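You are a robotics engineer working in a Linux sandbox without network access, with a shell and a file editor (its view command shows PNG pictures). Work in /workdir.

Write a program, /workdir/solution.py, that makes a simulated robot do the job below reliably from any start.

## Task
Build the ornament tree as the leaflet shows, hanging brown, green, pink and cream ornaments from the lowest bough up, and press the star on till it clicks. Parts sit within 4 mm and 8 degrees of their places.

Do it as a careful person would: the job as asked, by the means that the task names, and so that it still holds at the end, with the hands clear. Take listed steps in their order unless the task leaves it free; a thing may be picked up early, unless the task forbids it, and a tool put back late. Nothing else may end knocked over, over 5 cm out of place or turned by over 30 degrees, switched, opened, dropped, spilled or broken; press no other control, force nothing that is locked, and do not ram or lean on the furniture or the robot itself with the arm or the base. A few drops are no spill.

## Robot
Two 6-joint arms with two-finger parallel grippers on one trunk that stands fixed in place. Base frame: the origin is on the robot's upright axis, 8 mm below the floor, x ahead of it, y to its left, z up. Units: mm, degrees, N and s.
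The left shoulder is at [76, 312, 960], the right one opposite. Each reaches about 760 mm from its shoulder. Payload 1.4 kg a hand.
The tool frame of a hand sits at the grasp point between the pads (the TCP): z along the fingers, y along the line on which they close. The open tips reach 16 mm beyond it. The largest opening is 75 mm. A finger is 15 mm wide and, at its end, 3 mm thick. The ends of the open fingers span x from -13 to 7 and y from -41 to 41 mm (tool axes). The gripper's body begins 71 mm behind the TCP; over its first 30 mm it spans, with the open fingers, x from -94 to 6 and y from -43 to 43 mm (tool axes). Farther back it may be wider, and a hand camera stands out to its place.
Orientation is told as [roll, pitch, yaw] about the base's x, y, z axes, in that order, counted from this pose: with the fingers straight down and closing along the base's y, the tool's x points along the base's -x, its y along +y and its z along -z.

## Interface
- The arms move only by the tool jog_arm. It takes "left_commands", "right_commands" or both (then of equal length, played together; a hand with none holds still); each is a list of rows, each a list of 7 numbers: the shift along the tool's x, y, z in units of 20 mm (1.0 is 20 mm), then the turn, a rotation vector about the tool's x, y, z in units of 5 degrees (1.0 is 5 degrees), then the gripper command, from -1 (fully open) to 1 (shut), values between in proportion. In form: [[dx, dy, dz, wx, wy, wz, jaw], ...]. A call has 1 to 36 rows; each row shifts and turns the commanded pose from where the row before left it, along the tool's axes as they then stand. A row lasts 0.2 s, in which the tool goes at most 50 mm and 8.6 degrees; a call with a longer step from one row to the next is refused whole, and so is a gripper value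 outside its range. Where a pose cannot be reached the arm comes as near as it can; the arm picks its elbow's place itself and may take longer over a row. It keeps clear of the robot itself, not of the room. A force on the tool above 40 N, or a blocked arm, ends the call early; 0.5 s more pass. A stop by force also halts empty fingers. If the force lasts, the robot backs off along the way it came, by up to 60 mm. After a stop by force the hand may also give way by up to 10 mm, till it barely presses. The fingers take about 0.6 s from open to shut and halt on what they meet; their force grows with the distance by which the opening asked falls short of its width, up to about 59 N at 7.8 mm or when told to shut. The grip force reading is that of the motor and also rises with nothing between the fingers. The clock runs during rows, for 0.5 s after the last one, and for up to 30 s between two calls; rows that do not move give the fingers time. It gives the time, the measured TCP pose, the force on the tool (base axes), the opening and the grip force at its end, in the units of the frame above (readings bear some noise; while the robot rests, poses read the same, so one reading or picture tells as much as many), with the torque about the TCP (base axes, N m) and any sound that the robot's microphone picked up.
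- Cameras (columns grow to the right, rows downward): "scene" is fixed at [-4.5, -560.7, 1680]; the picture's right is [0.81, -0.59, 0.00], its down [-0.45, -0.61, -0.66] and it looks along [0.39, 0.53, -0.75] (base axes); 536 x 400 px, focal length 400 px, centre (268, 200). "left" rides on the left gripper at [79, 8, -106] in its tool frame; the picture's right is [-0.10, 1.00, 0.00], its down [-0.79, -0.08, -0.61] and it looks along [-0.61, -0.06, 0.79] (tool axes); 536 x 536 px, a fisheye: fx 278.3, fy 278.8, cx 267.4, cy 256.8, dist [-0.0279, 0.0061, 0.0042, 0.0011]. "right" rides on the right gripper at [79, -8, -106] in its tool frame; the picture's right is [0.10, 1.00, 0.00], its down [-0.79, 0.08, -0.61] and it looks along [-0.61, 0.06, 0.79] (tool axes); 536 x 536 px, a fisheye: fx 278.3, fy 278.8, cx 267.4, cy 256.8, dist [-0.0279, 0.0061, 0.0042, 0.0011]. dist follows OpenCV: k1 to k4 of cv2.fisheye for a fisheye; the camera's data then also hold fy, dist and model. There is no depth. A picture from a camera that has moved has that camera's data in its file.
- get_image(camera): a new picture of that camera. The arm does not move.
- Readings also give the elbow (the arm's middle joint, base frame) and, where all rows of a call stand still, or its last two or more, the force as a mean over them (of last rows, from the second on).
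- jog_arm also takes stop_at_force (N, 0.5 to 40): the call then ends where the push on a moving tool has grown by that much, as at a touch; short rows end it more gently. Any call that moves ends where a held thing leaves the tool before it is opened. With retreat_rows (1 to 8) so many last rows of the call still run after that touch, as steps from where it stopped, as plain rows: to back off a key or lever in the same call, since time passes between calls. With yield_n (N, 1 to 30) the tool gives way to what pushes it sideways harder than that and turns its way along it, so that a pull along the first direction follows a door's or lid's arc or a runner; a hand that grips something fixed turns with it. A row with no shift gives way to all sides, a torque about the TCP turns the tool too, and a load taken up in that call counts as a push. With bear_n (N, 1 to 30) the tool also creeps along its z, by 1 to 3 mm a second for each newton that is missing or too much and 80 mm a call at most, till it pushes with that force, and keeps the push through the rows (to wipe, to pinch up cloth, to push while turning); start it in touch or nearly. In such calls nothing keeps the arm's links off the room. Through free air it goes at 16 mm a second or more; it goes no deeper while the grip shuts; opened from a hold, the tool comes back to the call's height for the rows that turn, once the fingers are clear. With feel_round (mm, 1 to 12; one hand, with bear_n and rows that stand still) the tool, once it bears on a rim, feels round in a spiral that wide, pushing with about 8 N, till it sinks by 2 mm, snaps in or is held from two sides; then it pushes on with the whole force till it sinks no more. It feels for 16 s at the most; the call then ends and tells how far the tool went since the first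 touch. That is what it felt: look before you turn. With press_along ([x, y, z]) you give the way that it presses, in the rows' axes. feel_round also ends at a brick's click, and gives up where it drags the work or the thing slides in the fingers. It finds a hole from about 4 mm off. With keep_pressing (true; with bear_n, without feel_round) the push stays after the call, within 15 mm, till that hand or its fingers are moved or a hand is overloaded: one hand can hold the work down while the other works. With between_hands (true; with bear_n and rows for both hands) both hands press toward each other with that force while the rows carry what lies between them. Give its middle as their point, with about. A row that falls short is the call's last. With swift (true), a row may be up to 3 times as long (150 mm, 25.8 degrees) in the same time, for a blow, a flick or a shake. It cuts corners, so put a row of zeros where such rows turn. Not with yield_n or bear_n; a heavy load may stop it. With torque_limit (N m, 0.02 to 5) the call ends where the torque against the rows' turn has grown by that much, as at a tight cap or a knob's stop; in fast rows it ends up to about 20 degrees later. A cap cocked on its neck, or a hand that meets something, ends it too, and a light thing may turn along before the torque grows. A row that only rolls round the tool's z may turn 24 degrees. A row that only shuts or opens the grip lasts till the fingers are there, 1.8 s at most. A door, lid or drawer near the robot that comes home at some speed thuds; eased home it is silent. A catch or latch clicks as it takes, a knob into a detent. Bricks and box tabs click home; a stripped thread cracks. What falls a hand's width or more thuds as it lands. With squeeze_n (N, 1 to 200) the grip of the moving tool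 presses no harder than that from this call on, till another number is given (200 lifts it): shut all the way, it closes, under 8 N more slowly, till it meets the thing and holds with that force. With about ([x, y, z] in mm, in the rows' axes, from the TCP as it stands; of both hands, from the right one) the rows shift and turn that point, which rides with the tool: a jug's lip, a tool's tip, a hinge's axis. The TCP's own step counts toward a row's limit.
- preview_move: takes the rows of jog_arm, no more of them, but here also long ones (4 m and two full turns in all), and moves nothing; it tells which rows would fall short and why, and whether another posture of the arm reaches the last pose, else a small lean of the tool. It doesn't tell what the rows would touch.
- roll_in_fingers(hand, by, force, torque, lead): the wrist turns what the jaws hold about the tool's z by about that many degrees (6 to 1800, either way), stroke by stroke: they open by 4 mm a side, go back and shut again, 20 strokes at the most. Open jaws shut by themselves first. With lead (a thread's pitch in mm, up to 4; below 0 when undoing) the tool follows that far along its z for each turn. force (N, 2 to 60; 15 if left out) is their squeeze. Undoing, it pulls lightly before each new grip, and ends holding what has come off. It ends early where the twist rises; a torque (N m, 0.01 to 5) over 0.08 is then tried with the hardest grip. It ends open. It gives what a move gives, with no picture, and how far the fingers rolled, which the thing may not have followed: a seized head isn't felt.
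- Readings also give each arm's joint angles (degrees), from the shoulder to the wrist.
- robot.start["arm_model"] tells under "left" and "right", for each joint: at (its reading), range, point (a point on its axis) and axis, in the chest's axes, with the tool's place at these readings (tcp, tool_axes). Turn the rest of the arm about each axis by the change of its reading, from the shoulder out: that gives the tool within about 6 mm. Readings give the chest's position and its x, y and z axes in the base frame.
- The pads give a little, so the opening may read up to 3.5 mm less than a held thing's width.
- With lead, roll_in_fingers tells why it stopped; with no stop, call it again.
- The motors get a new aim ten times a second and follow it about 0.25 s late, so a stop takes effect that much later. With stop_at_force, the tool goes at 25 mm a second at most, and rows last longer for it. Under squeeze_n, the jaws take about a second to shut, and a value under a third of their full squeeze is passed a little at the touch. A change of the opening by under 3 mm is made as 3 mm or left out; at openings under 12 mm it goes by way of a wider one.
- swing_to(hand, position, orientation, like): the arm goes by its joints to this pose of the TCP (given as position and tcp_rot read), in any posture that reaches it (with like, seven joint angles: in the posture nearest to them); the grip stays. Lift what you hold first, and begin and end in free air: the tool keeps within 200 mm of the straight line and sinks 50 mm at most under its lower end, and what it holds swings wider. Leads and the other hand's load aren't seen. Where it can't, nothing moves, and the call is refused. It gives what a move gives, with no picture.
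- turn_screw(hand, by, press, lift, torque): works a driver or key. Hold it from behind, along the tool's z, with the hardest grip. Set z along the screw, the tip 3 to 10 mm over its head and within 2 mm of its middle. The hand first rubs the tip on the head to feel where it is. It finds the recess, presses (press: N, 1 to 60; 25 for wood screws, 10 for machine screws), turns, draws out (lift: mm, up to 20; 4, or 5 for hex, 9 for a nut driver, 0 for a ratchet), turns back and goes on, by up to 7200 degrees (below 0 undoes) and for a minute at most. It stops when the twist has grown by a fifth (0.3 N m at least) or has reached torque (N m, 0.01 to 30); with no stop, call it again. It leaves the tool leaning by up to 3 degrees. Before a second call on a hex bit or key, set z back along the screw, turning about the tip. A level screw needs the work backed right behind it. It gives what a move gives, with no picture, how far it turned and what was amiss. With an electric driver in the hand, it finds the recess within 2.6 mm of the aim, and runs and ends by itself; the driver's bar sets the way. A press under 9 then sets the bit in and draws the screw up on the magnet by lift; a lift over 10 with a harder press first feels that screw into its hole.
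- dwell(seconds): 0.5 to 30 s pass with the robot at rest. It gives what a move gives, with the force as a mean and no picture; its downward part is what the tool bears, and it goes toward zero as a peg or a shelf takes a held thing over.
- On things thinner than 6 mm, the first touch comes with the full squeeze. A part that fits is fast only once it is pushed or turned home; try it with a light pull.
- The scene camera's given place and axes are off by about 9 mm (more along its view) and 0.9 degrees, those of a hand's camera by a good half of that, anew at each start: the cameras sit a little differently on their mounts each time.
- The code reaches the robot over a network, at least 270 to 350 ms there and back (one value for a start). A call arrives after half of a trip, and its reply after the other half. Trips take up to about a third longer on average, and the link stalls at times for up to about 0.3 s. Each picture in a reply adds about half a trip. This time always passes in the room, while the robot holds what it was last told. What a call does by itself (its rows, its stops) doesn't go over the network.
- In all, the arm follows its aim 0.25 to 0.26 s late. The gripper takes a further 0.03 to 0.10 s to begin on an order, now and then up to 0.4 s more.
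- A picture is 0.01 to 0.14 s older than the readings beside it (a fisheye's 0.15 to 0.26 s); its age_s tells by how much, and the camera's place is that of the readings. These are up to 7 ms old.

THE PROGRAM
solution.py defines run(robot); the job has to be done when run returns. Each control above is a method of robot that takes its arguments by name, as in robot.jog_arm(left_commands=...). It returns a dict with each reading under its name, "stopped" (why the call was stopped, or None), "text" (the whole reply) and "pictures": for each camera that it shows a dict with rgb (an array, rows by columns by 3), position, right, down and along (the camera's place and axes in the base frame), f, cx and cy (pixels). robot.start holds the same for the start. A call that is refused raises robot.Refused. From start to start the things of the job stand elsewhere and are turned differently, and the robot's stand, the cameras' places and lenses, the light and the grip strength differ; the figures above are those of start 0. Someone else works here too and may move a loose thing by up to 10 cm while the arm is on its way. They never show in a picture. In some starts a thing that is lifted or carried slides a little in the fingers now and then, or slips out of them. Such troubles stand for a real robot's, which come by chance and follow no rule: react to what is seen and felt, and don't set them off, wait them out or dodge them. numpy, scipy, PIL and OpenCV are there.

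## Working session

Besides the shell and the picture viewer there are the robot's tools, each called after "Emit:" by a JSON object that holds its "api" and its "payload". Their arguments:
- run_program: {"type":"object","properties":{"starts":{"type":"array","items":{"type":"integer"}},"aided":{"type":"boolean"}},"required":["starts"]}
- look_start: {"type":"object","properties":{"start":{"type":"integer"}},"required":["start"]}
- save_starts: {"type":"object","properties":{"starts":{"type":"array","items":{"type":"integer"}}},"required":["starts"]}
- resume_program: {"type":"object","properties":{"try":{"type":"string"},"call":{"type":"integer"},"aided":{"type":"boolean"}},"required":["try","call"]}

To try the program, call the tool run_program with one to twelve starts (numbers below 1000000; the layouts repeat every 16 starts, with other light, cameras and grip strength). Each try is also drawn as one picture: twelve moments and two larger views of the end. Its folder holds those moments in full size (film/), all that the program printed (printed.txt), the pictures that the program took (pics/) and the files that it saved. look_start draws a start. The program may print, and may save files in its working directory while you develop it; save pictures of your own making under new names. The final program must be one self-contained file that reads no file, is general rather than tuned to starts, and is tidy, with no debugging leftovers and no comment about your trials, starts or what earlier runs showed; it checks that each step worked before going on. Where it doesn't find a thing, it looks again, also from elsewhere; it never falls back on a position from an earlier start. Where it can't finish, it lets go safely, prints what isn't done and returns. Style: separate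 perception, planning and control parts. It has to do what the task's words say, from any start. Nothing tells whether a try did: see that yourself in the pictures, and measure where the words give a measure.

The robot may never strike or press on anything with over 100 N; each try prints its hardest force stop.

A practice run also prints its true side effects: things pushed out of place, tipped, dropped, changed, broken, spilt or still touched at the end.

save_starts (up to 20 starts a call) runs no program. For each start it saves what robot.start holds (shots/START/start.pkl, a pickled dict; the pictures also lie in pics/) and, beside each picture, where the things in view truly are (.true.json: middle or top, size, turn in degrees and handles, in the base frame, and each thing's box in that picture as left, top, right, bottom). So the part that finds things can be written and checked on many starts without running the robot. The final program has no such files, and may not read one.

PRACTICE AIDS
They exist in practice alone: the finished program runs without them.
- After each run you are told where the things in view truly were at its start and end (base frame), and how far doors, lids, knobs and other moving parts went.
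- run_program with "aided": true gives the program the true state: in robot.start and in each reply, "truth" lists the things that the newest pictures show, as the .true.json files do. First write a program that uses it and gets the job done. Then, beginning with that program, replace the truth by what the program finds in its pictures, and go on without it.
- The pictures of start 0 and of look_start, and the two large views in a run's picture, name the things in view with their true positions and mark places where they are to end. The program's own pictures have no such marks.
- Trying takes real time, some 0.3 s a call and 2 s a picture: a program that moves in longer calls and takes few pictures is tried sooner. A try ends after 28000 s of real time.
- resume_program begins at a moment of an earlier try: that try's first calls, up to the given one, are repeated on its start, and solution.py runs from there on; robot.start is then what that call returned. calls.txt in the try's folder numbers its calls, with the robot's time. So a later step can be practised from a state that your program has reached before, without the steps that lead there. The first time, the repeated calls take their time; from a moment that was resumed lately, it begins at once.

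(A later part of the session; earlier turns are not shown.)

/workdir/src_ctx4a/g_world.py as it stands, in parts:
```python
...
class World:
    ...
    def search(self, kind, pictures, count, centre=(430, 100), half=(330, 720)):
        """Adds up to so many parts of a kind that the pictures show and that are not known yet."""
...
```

View /workdir/v/end0.png

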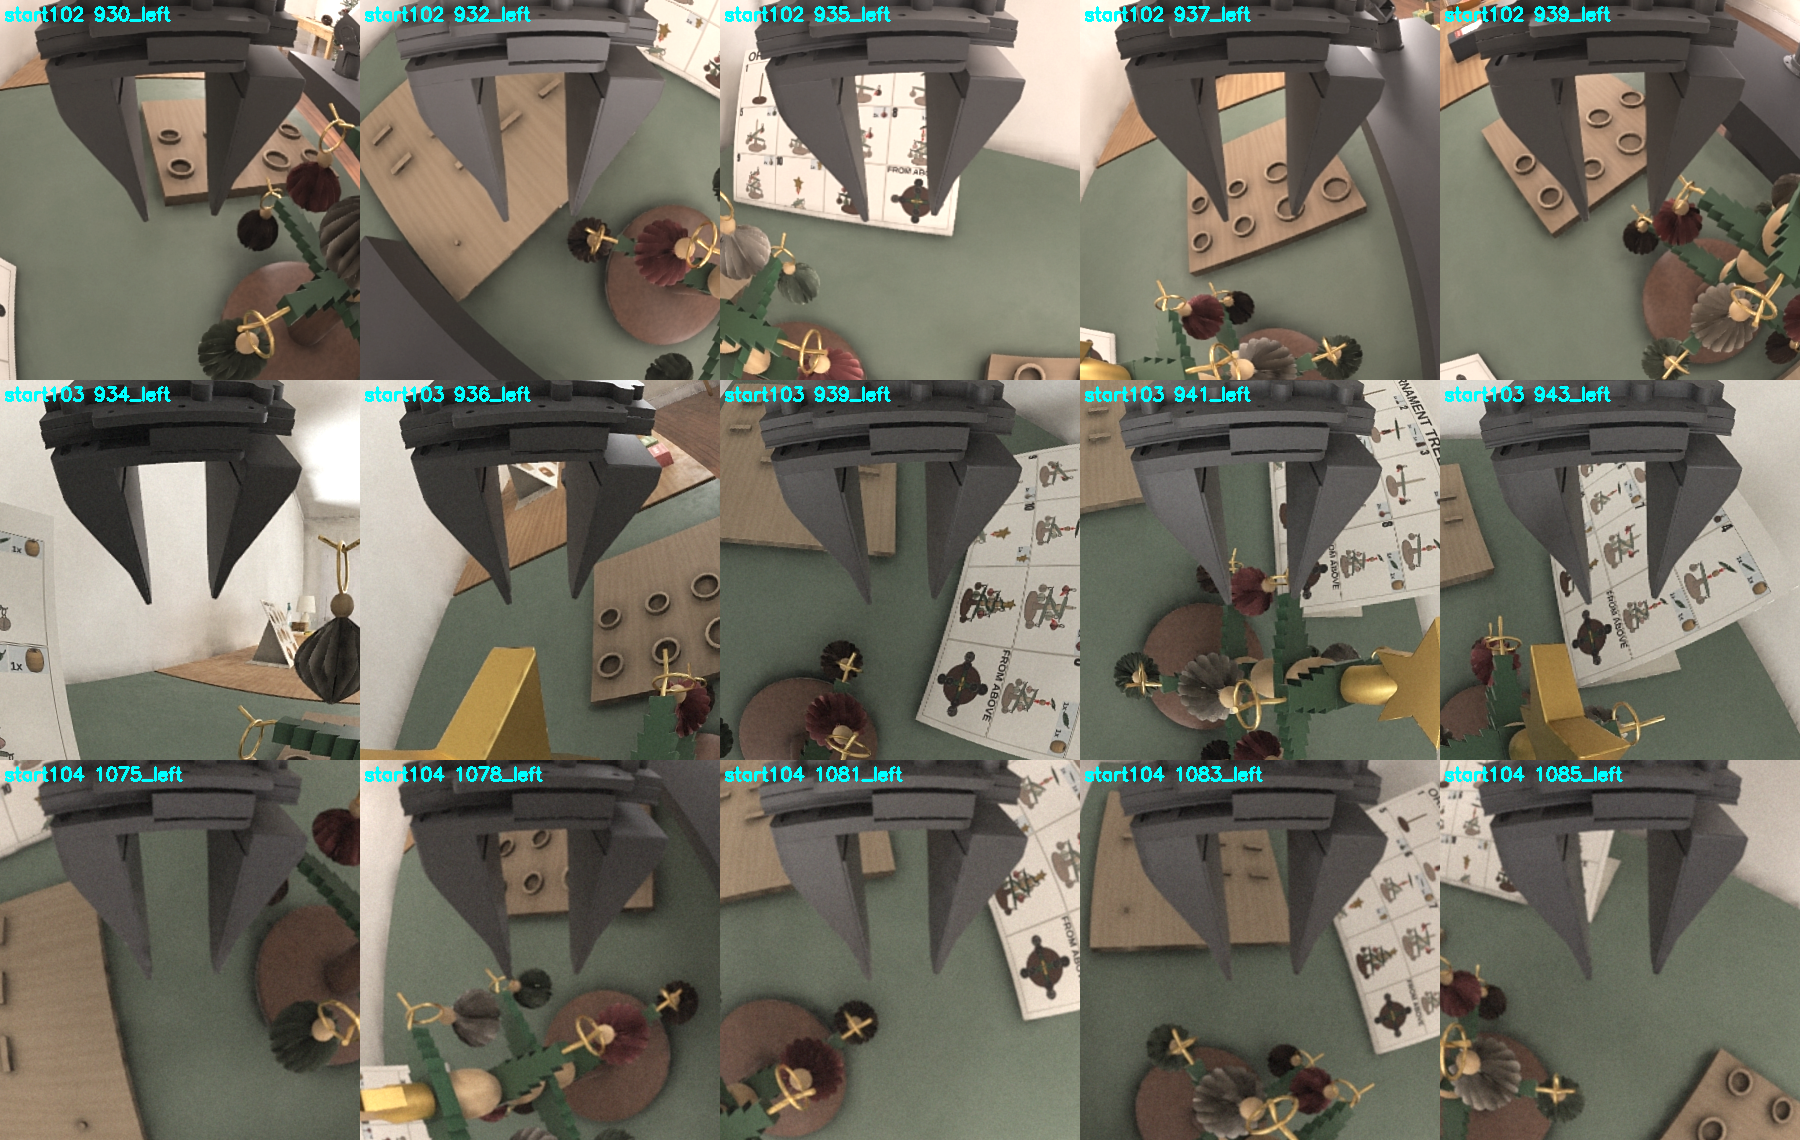

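View /workdir/v/end1.png

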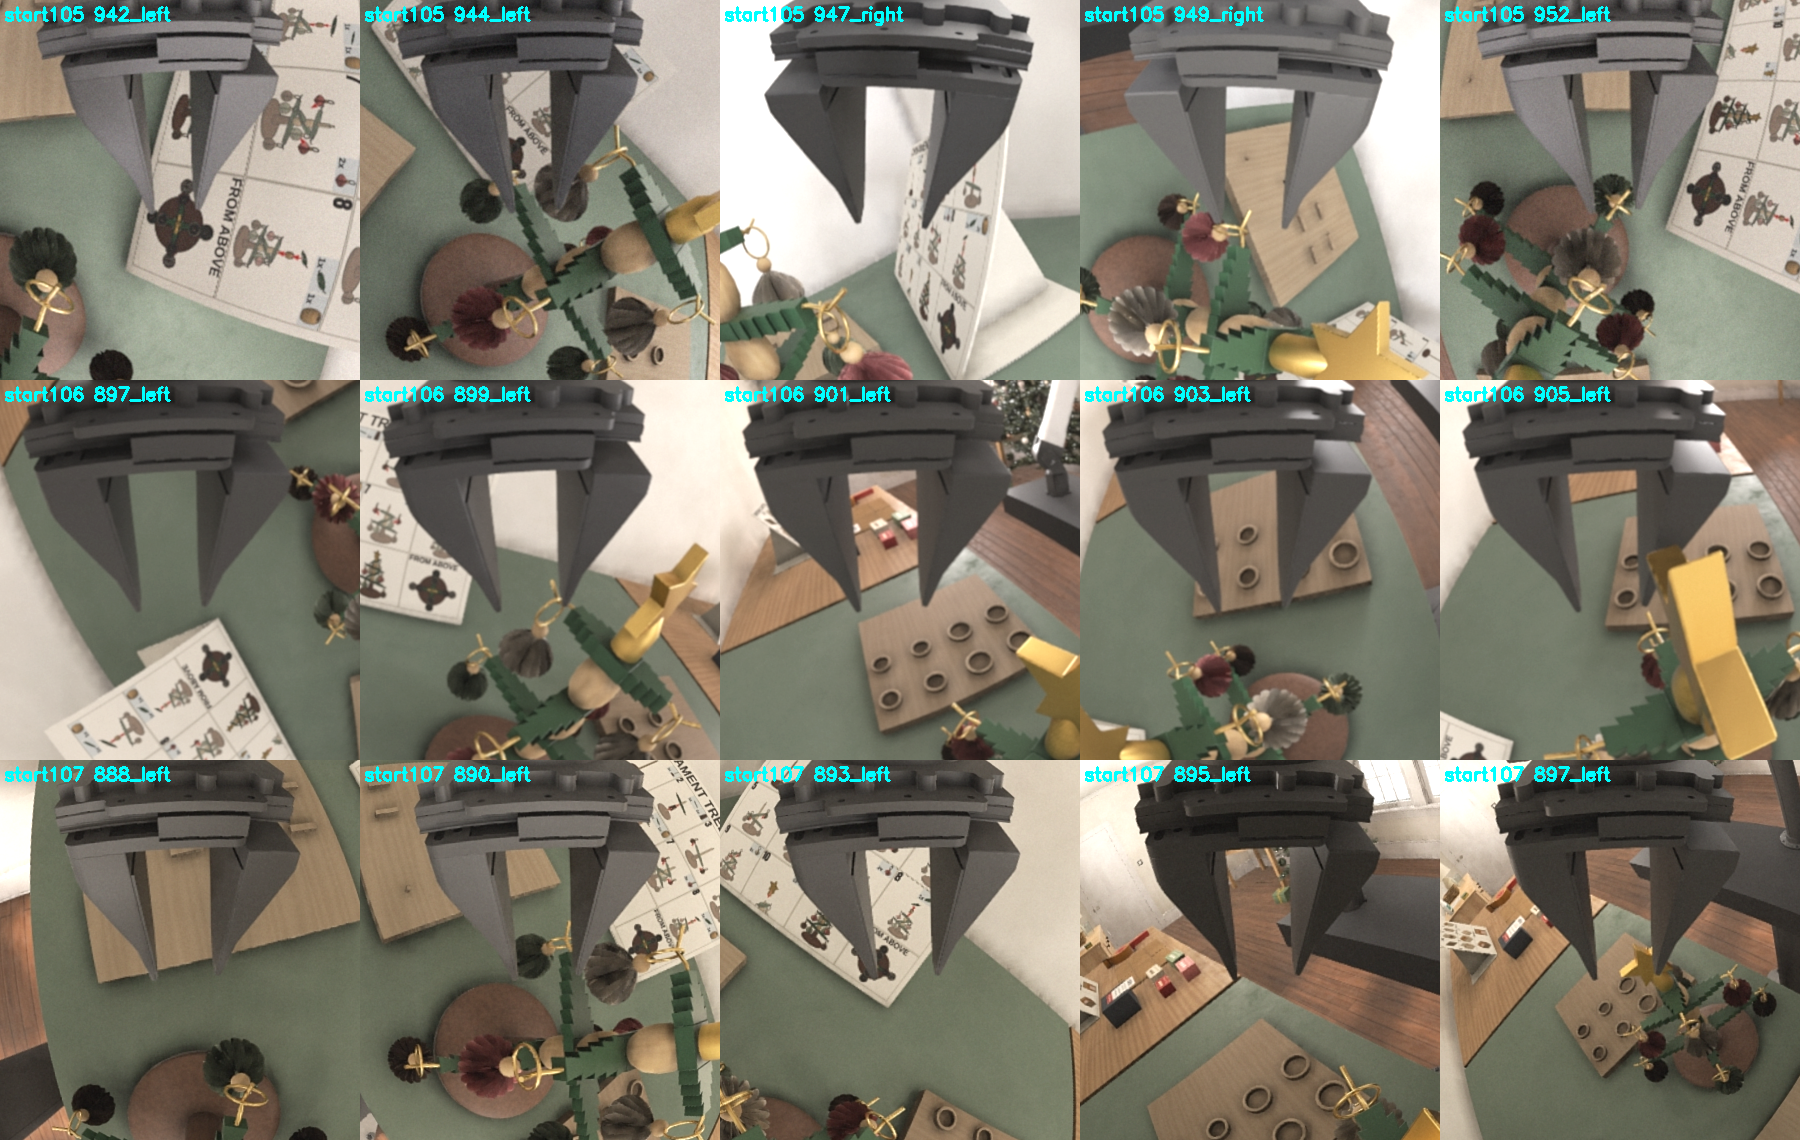

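View /workdir/v/end2.png

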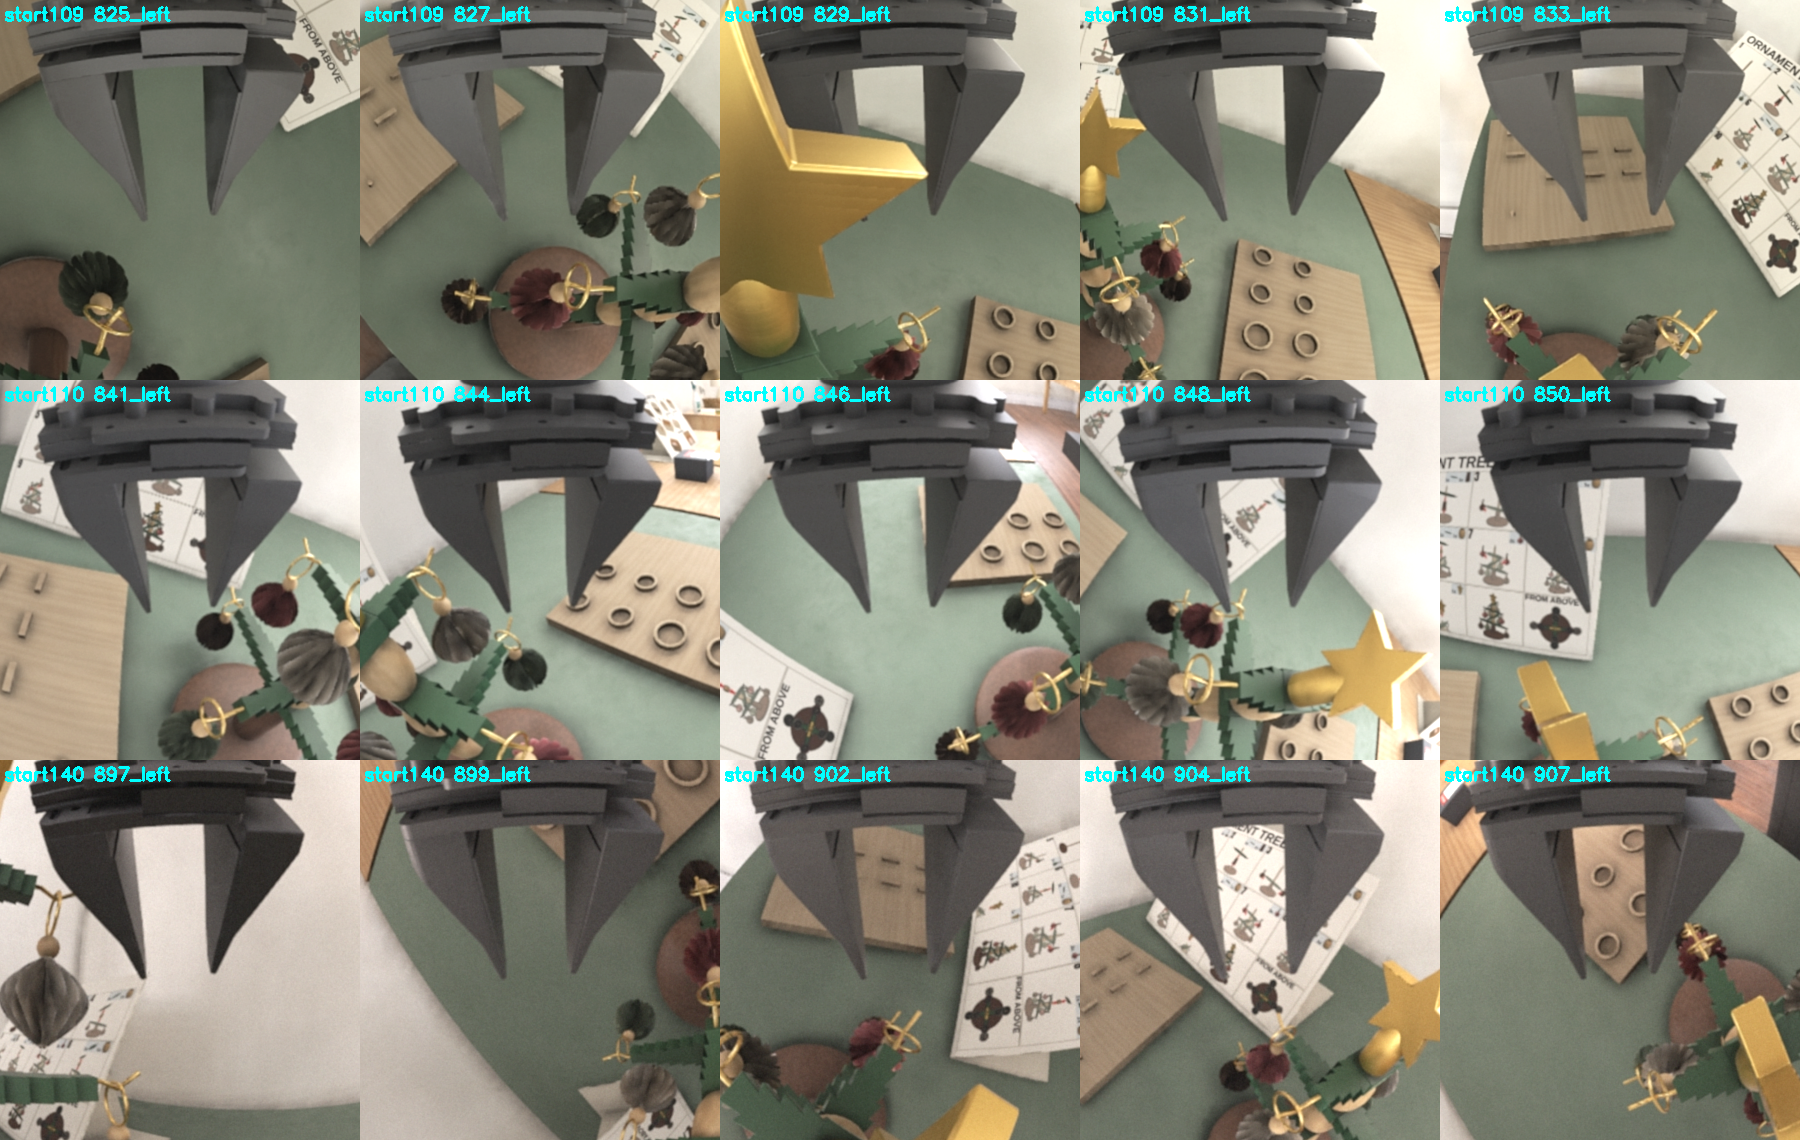

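```bash
cd /workdir; cat > /tmp/v2.py <<'E'
import cv2,glob,re,numpy as np
fs=sorted(glob.glob('runs/038_start102/pics/*.png'),key=lambda f:int(re.search(r'/(\d+)_[a-z]+\.png',f).group(1)))[-6:]
ims=[cv2.convertScaleAbs(cv2.imread(f)[::-1,::-1].copy(),alpha=1.2) for f in fs]
cv2.imwrite('v/end3.png',np.vstack([np.hstack(ims[:3]),np.hstack(ims[3:])]))
T={104:((344,212,-162),[(448,249,240,176),(372,125,318,301),(275,192,413,233)]),
105:((452,29,133),[(376,108,528,-50),(387,-36,519,92),(402,80,501,-24)]),
106:((476,201,-153),[(426,299,526,103),(395,157,557,244),(444,265,510,137)]),
107:((414,61,-111),[(312,101,516,21),(380,-25,448,146),(348,88,481,34)]),
109:((399,167,133),[(325,248,474,87),(467,228,332,104),(351,220,447,113)]),
110:((374,199,26),[(275,150,275,150),(414,116,335,282),(308,169,439,230)]),
140:((558,137,-113),[(514,36,603,237),(643,102,474,172),(529,71,588,203)])}
for s,((x,y,a),ps) in T.items():
    out=[]
    for p in ps:
        for q in (p[:2],p[2:]):
            d=np.array(q)-[x,y];r=np.hypot(*d);t=(np.degrees(np.arctan2(d[1],d[0]))-a+45)%90-45
            out.append(f'r{r:.0f}/{r*np.sin(np.radians(t)):+.1f}')
    print(s,*out)
E
python3 /tmp/v2.py; cat runs/038_start102/printed.txt runs/038_start103/printed.txt
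```

```text
104 r110/+3.1 r110/+2.1 r91/-0.3 r93/-2.8 r72/-2.3 r72/-1.3
105 r110/+1.7 r110/+1.7 r92/+3.2 r92/+0.4 r71/+1.8 r72/-0.3
106 r110/+0.1 r110/+0.1 r92/+2.4 r92/+1.5 r72/-0.5 r72/+1.2
107 r110/-0.8 r110/-0.8 r92/-0.9 r92/-1.3 r71/-1.6 r72/-1.2
109 r110/-1.1 r110/+0.3 r91/-1.8 r92/+0.4 r72/-1.0 r72/-1.7
110 r110/+0.6 r110/+0.6 r92/-0.4 r92/-1.3 r72/-2.0 r72/-0.6
140 r110/-1.0 r110/-2.3 r92/+1.0 r91/+0.6 r72/-0.9 r72/-1.8
The tree is complete.
The tree is complete.
```

View /workdir/v/end3.png

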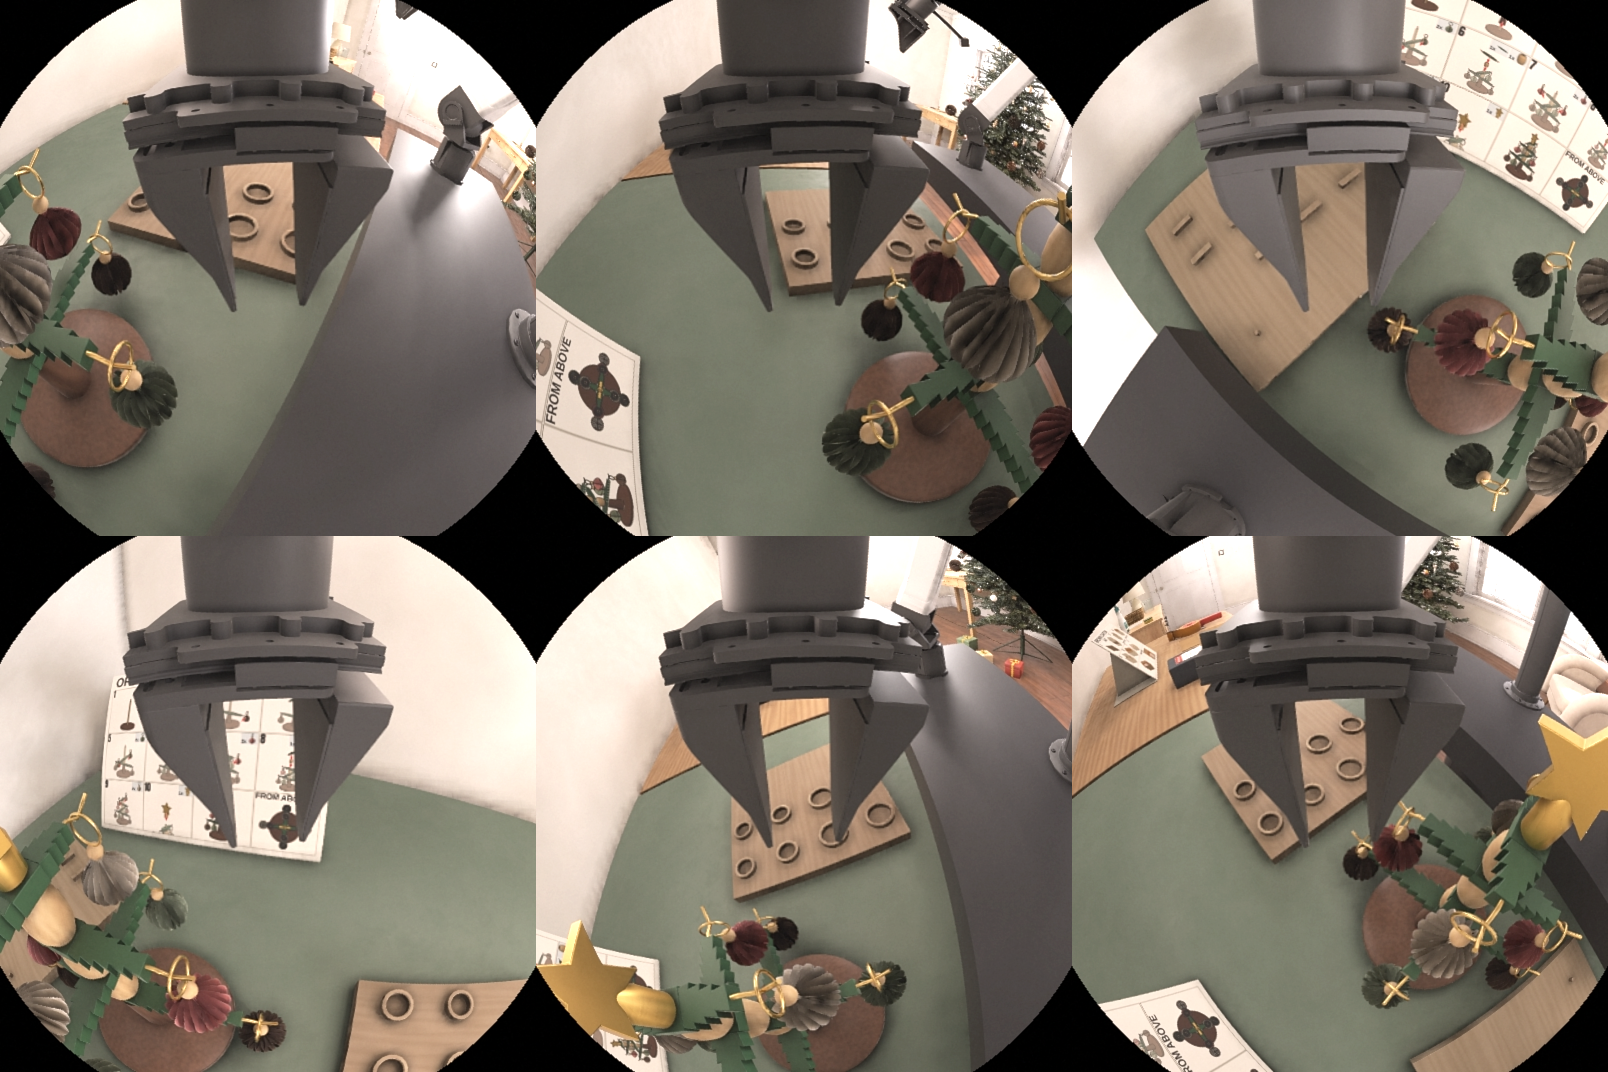

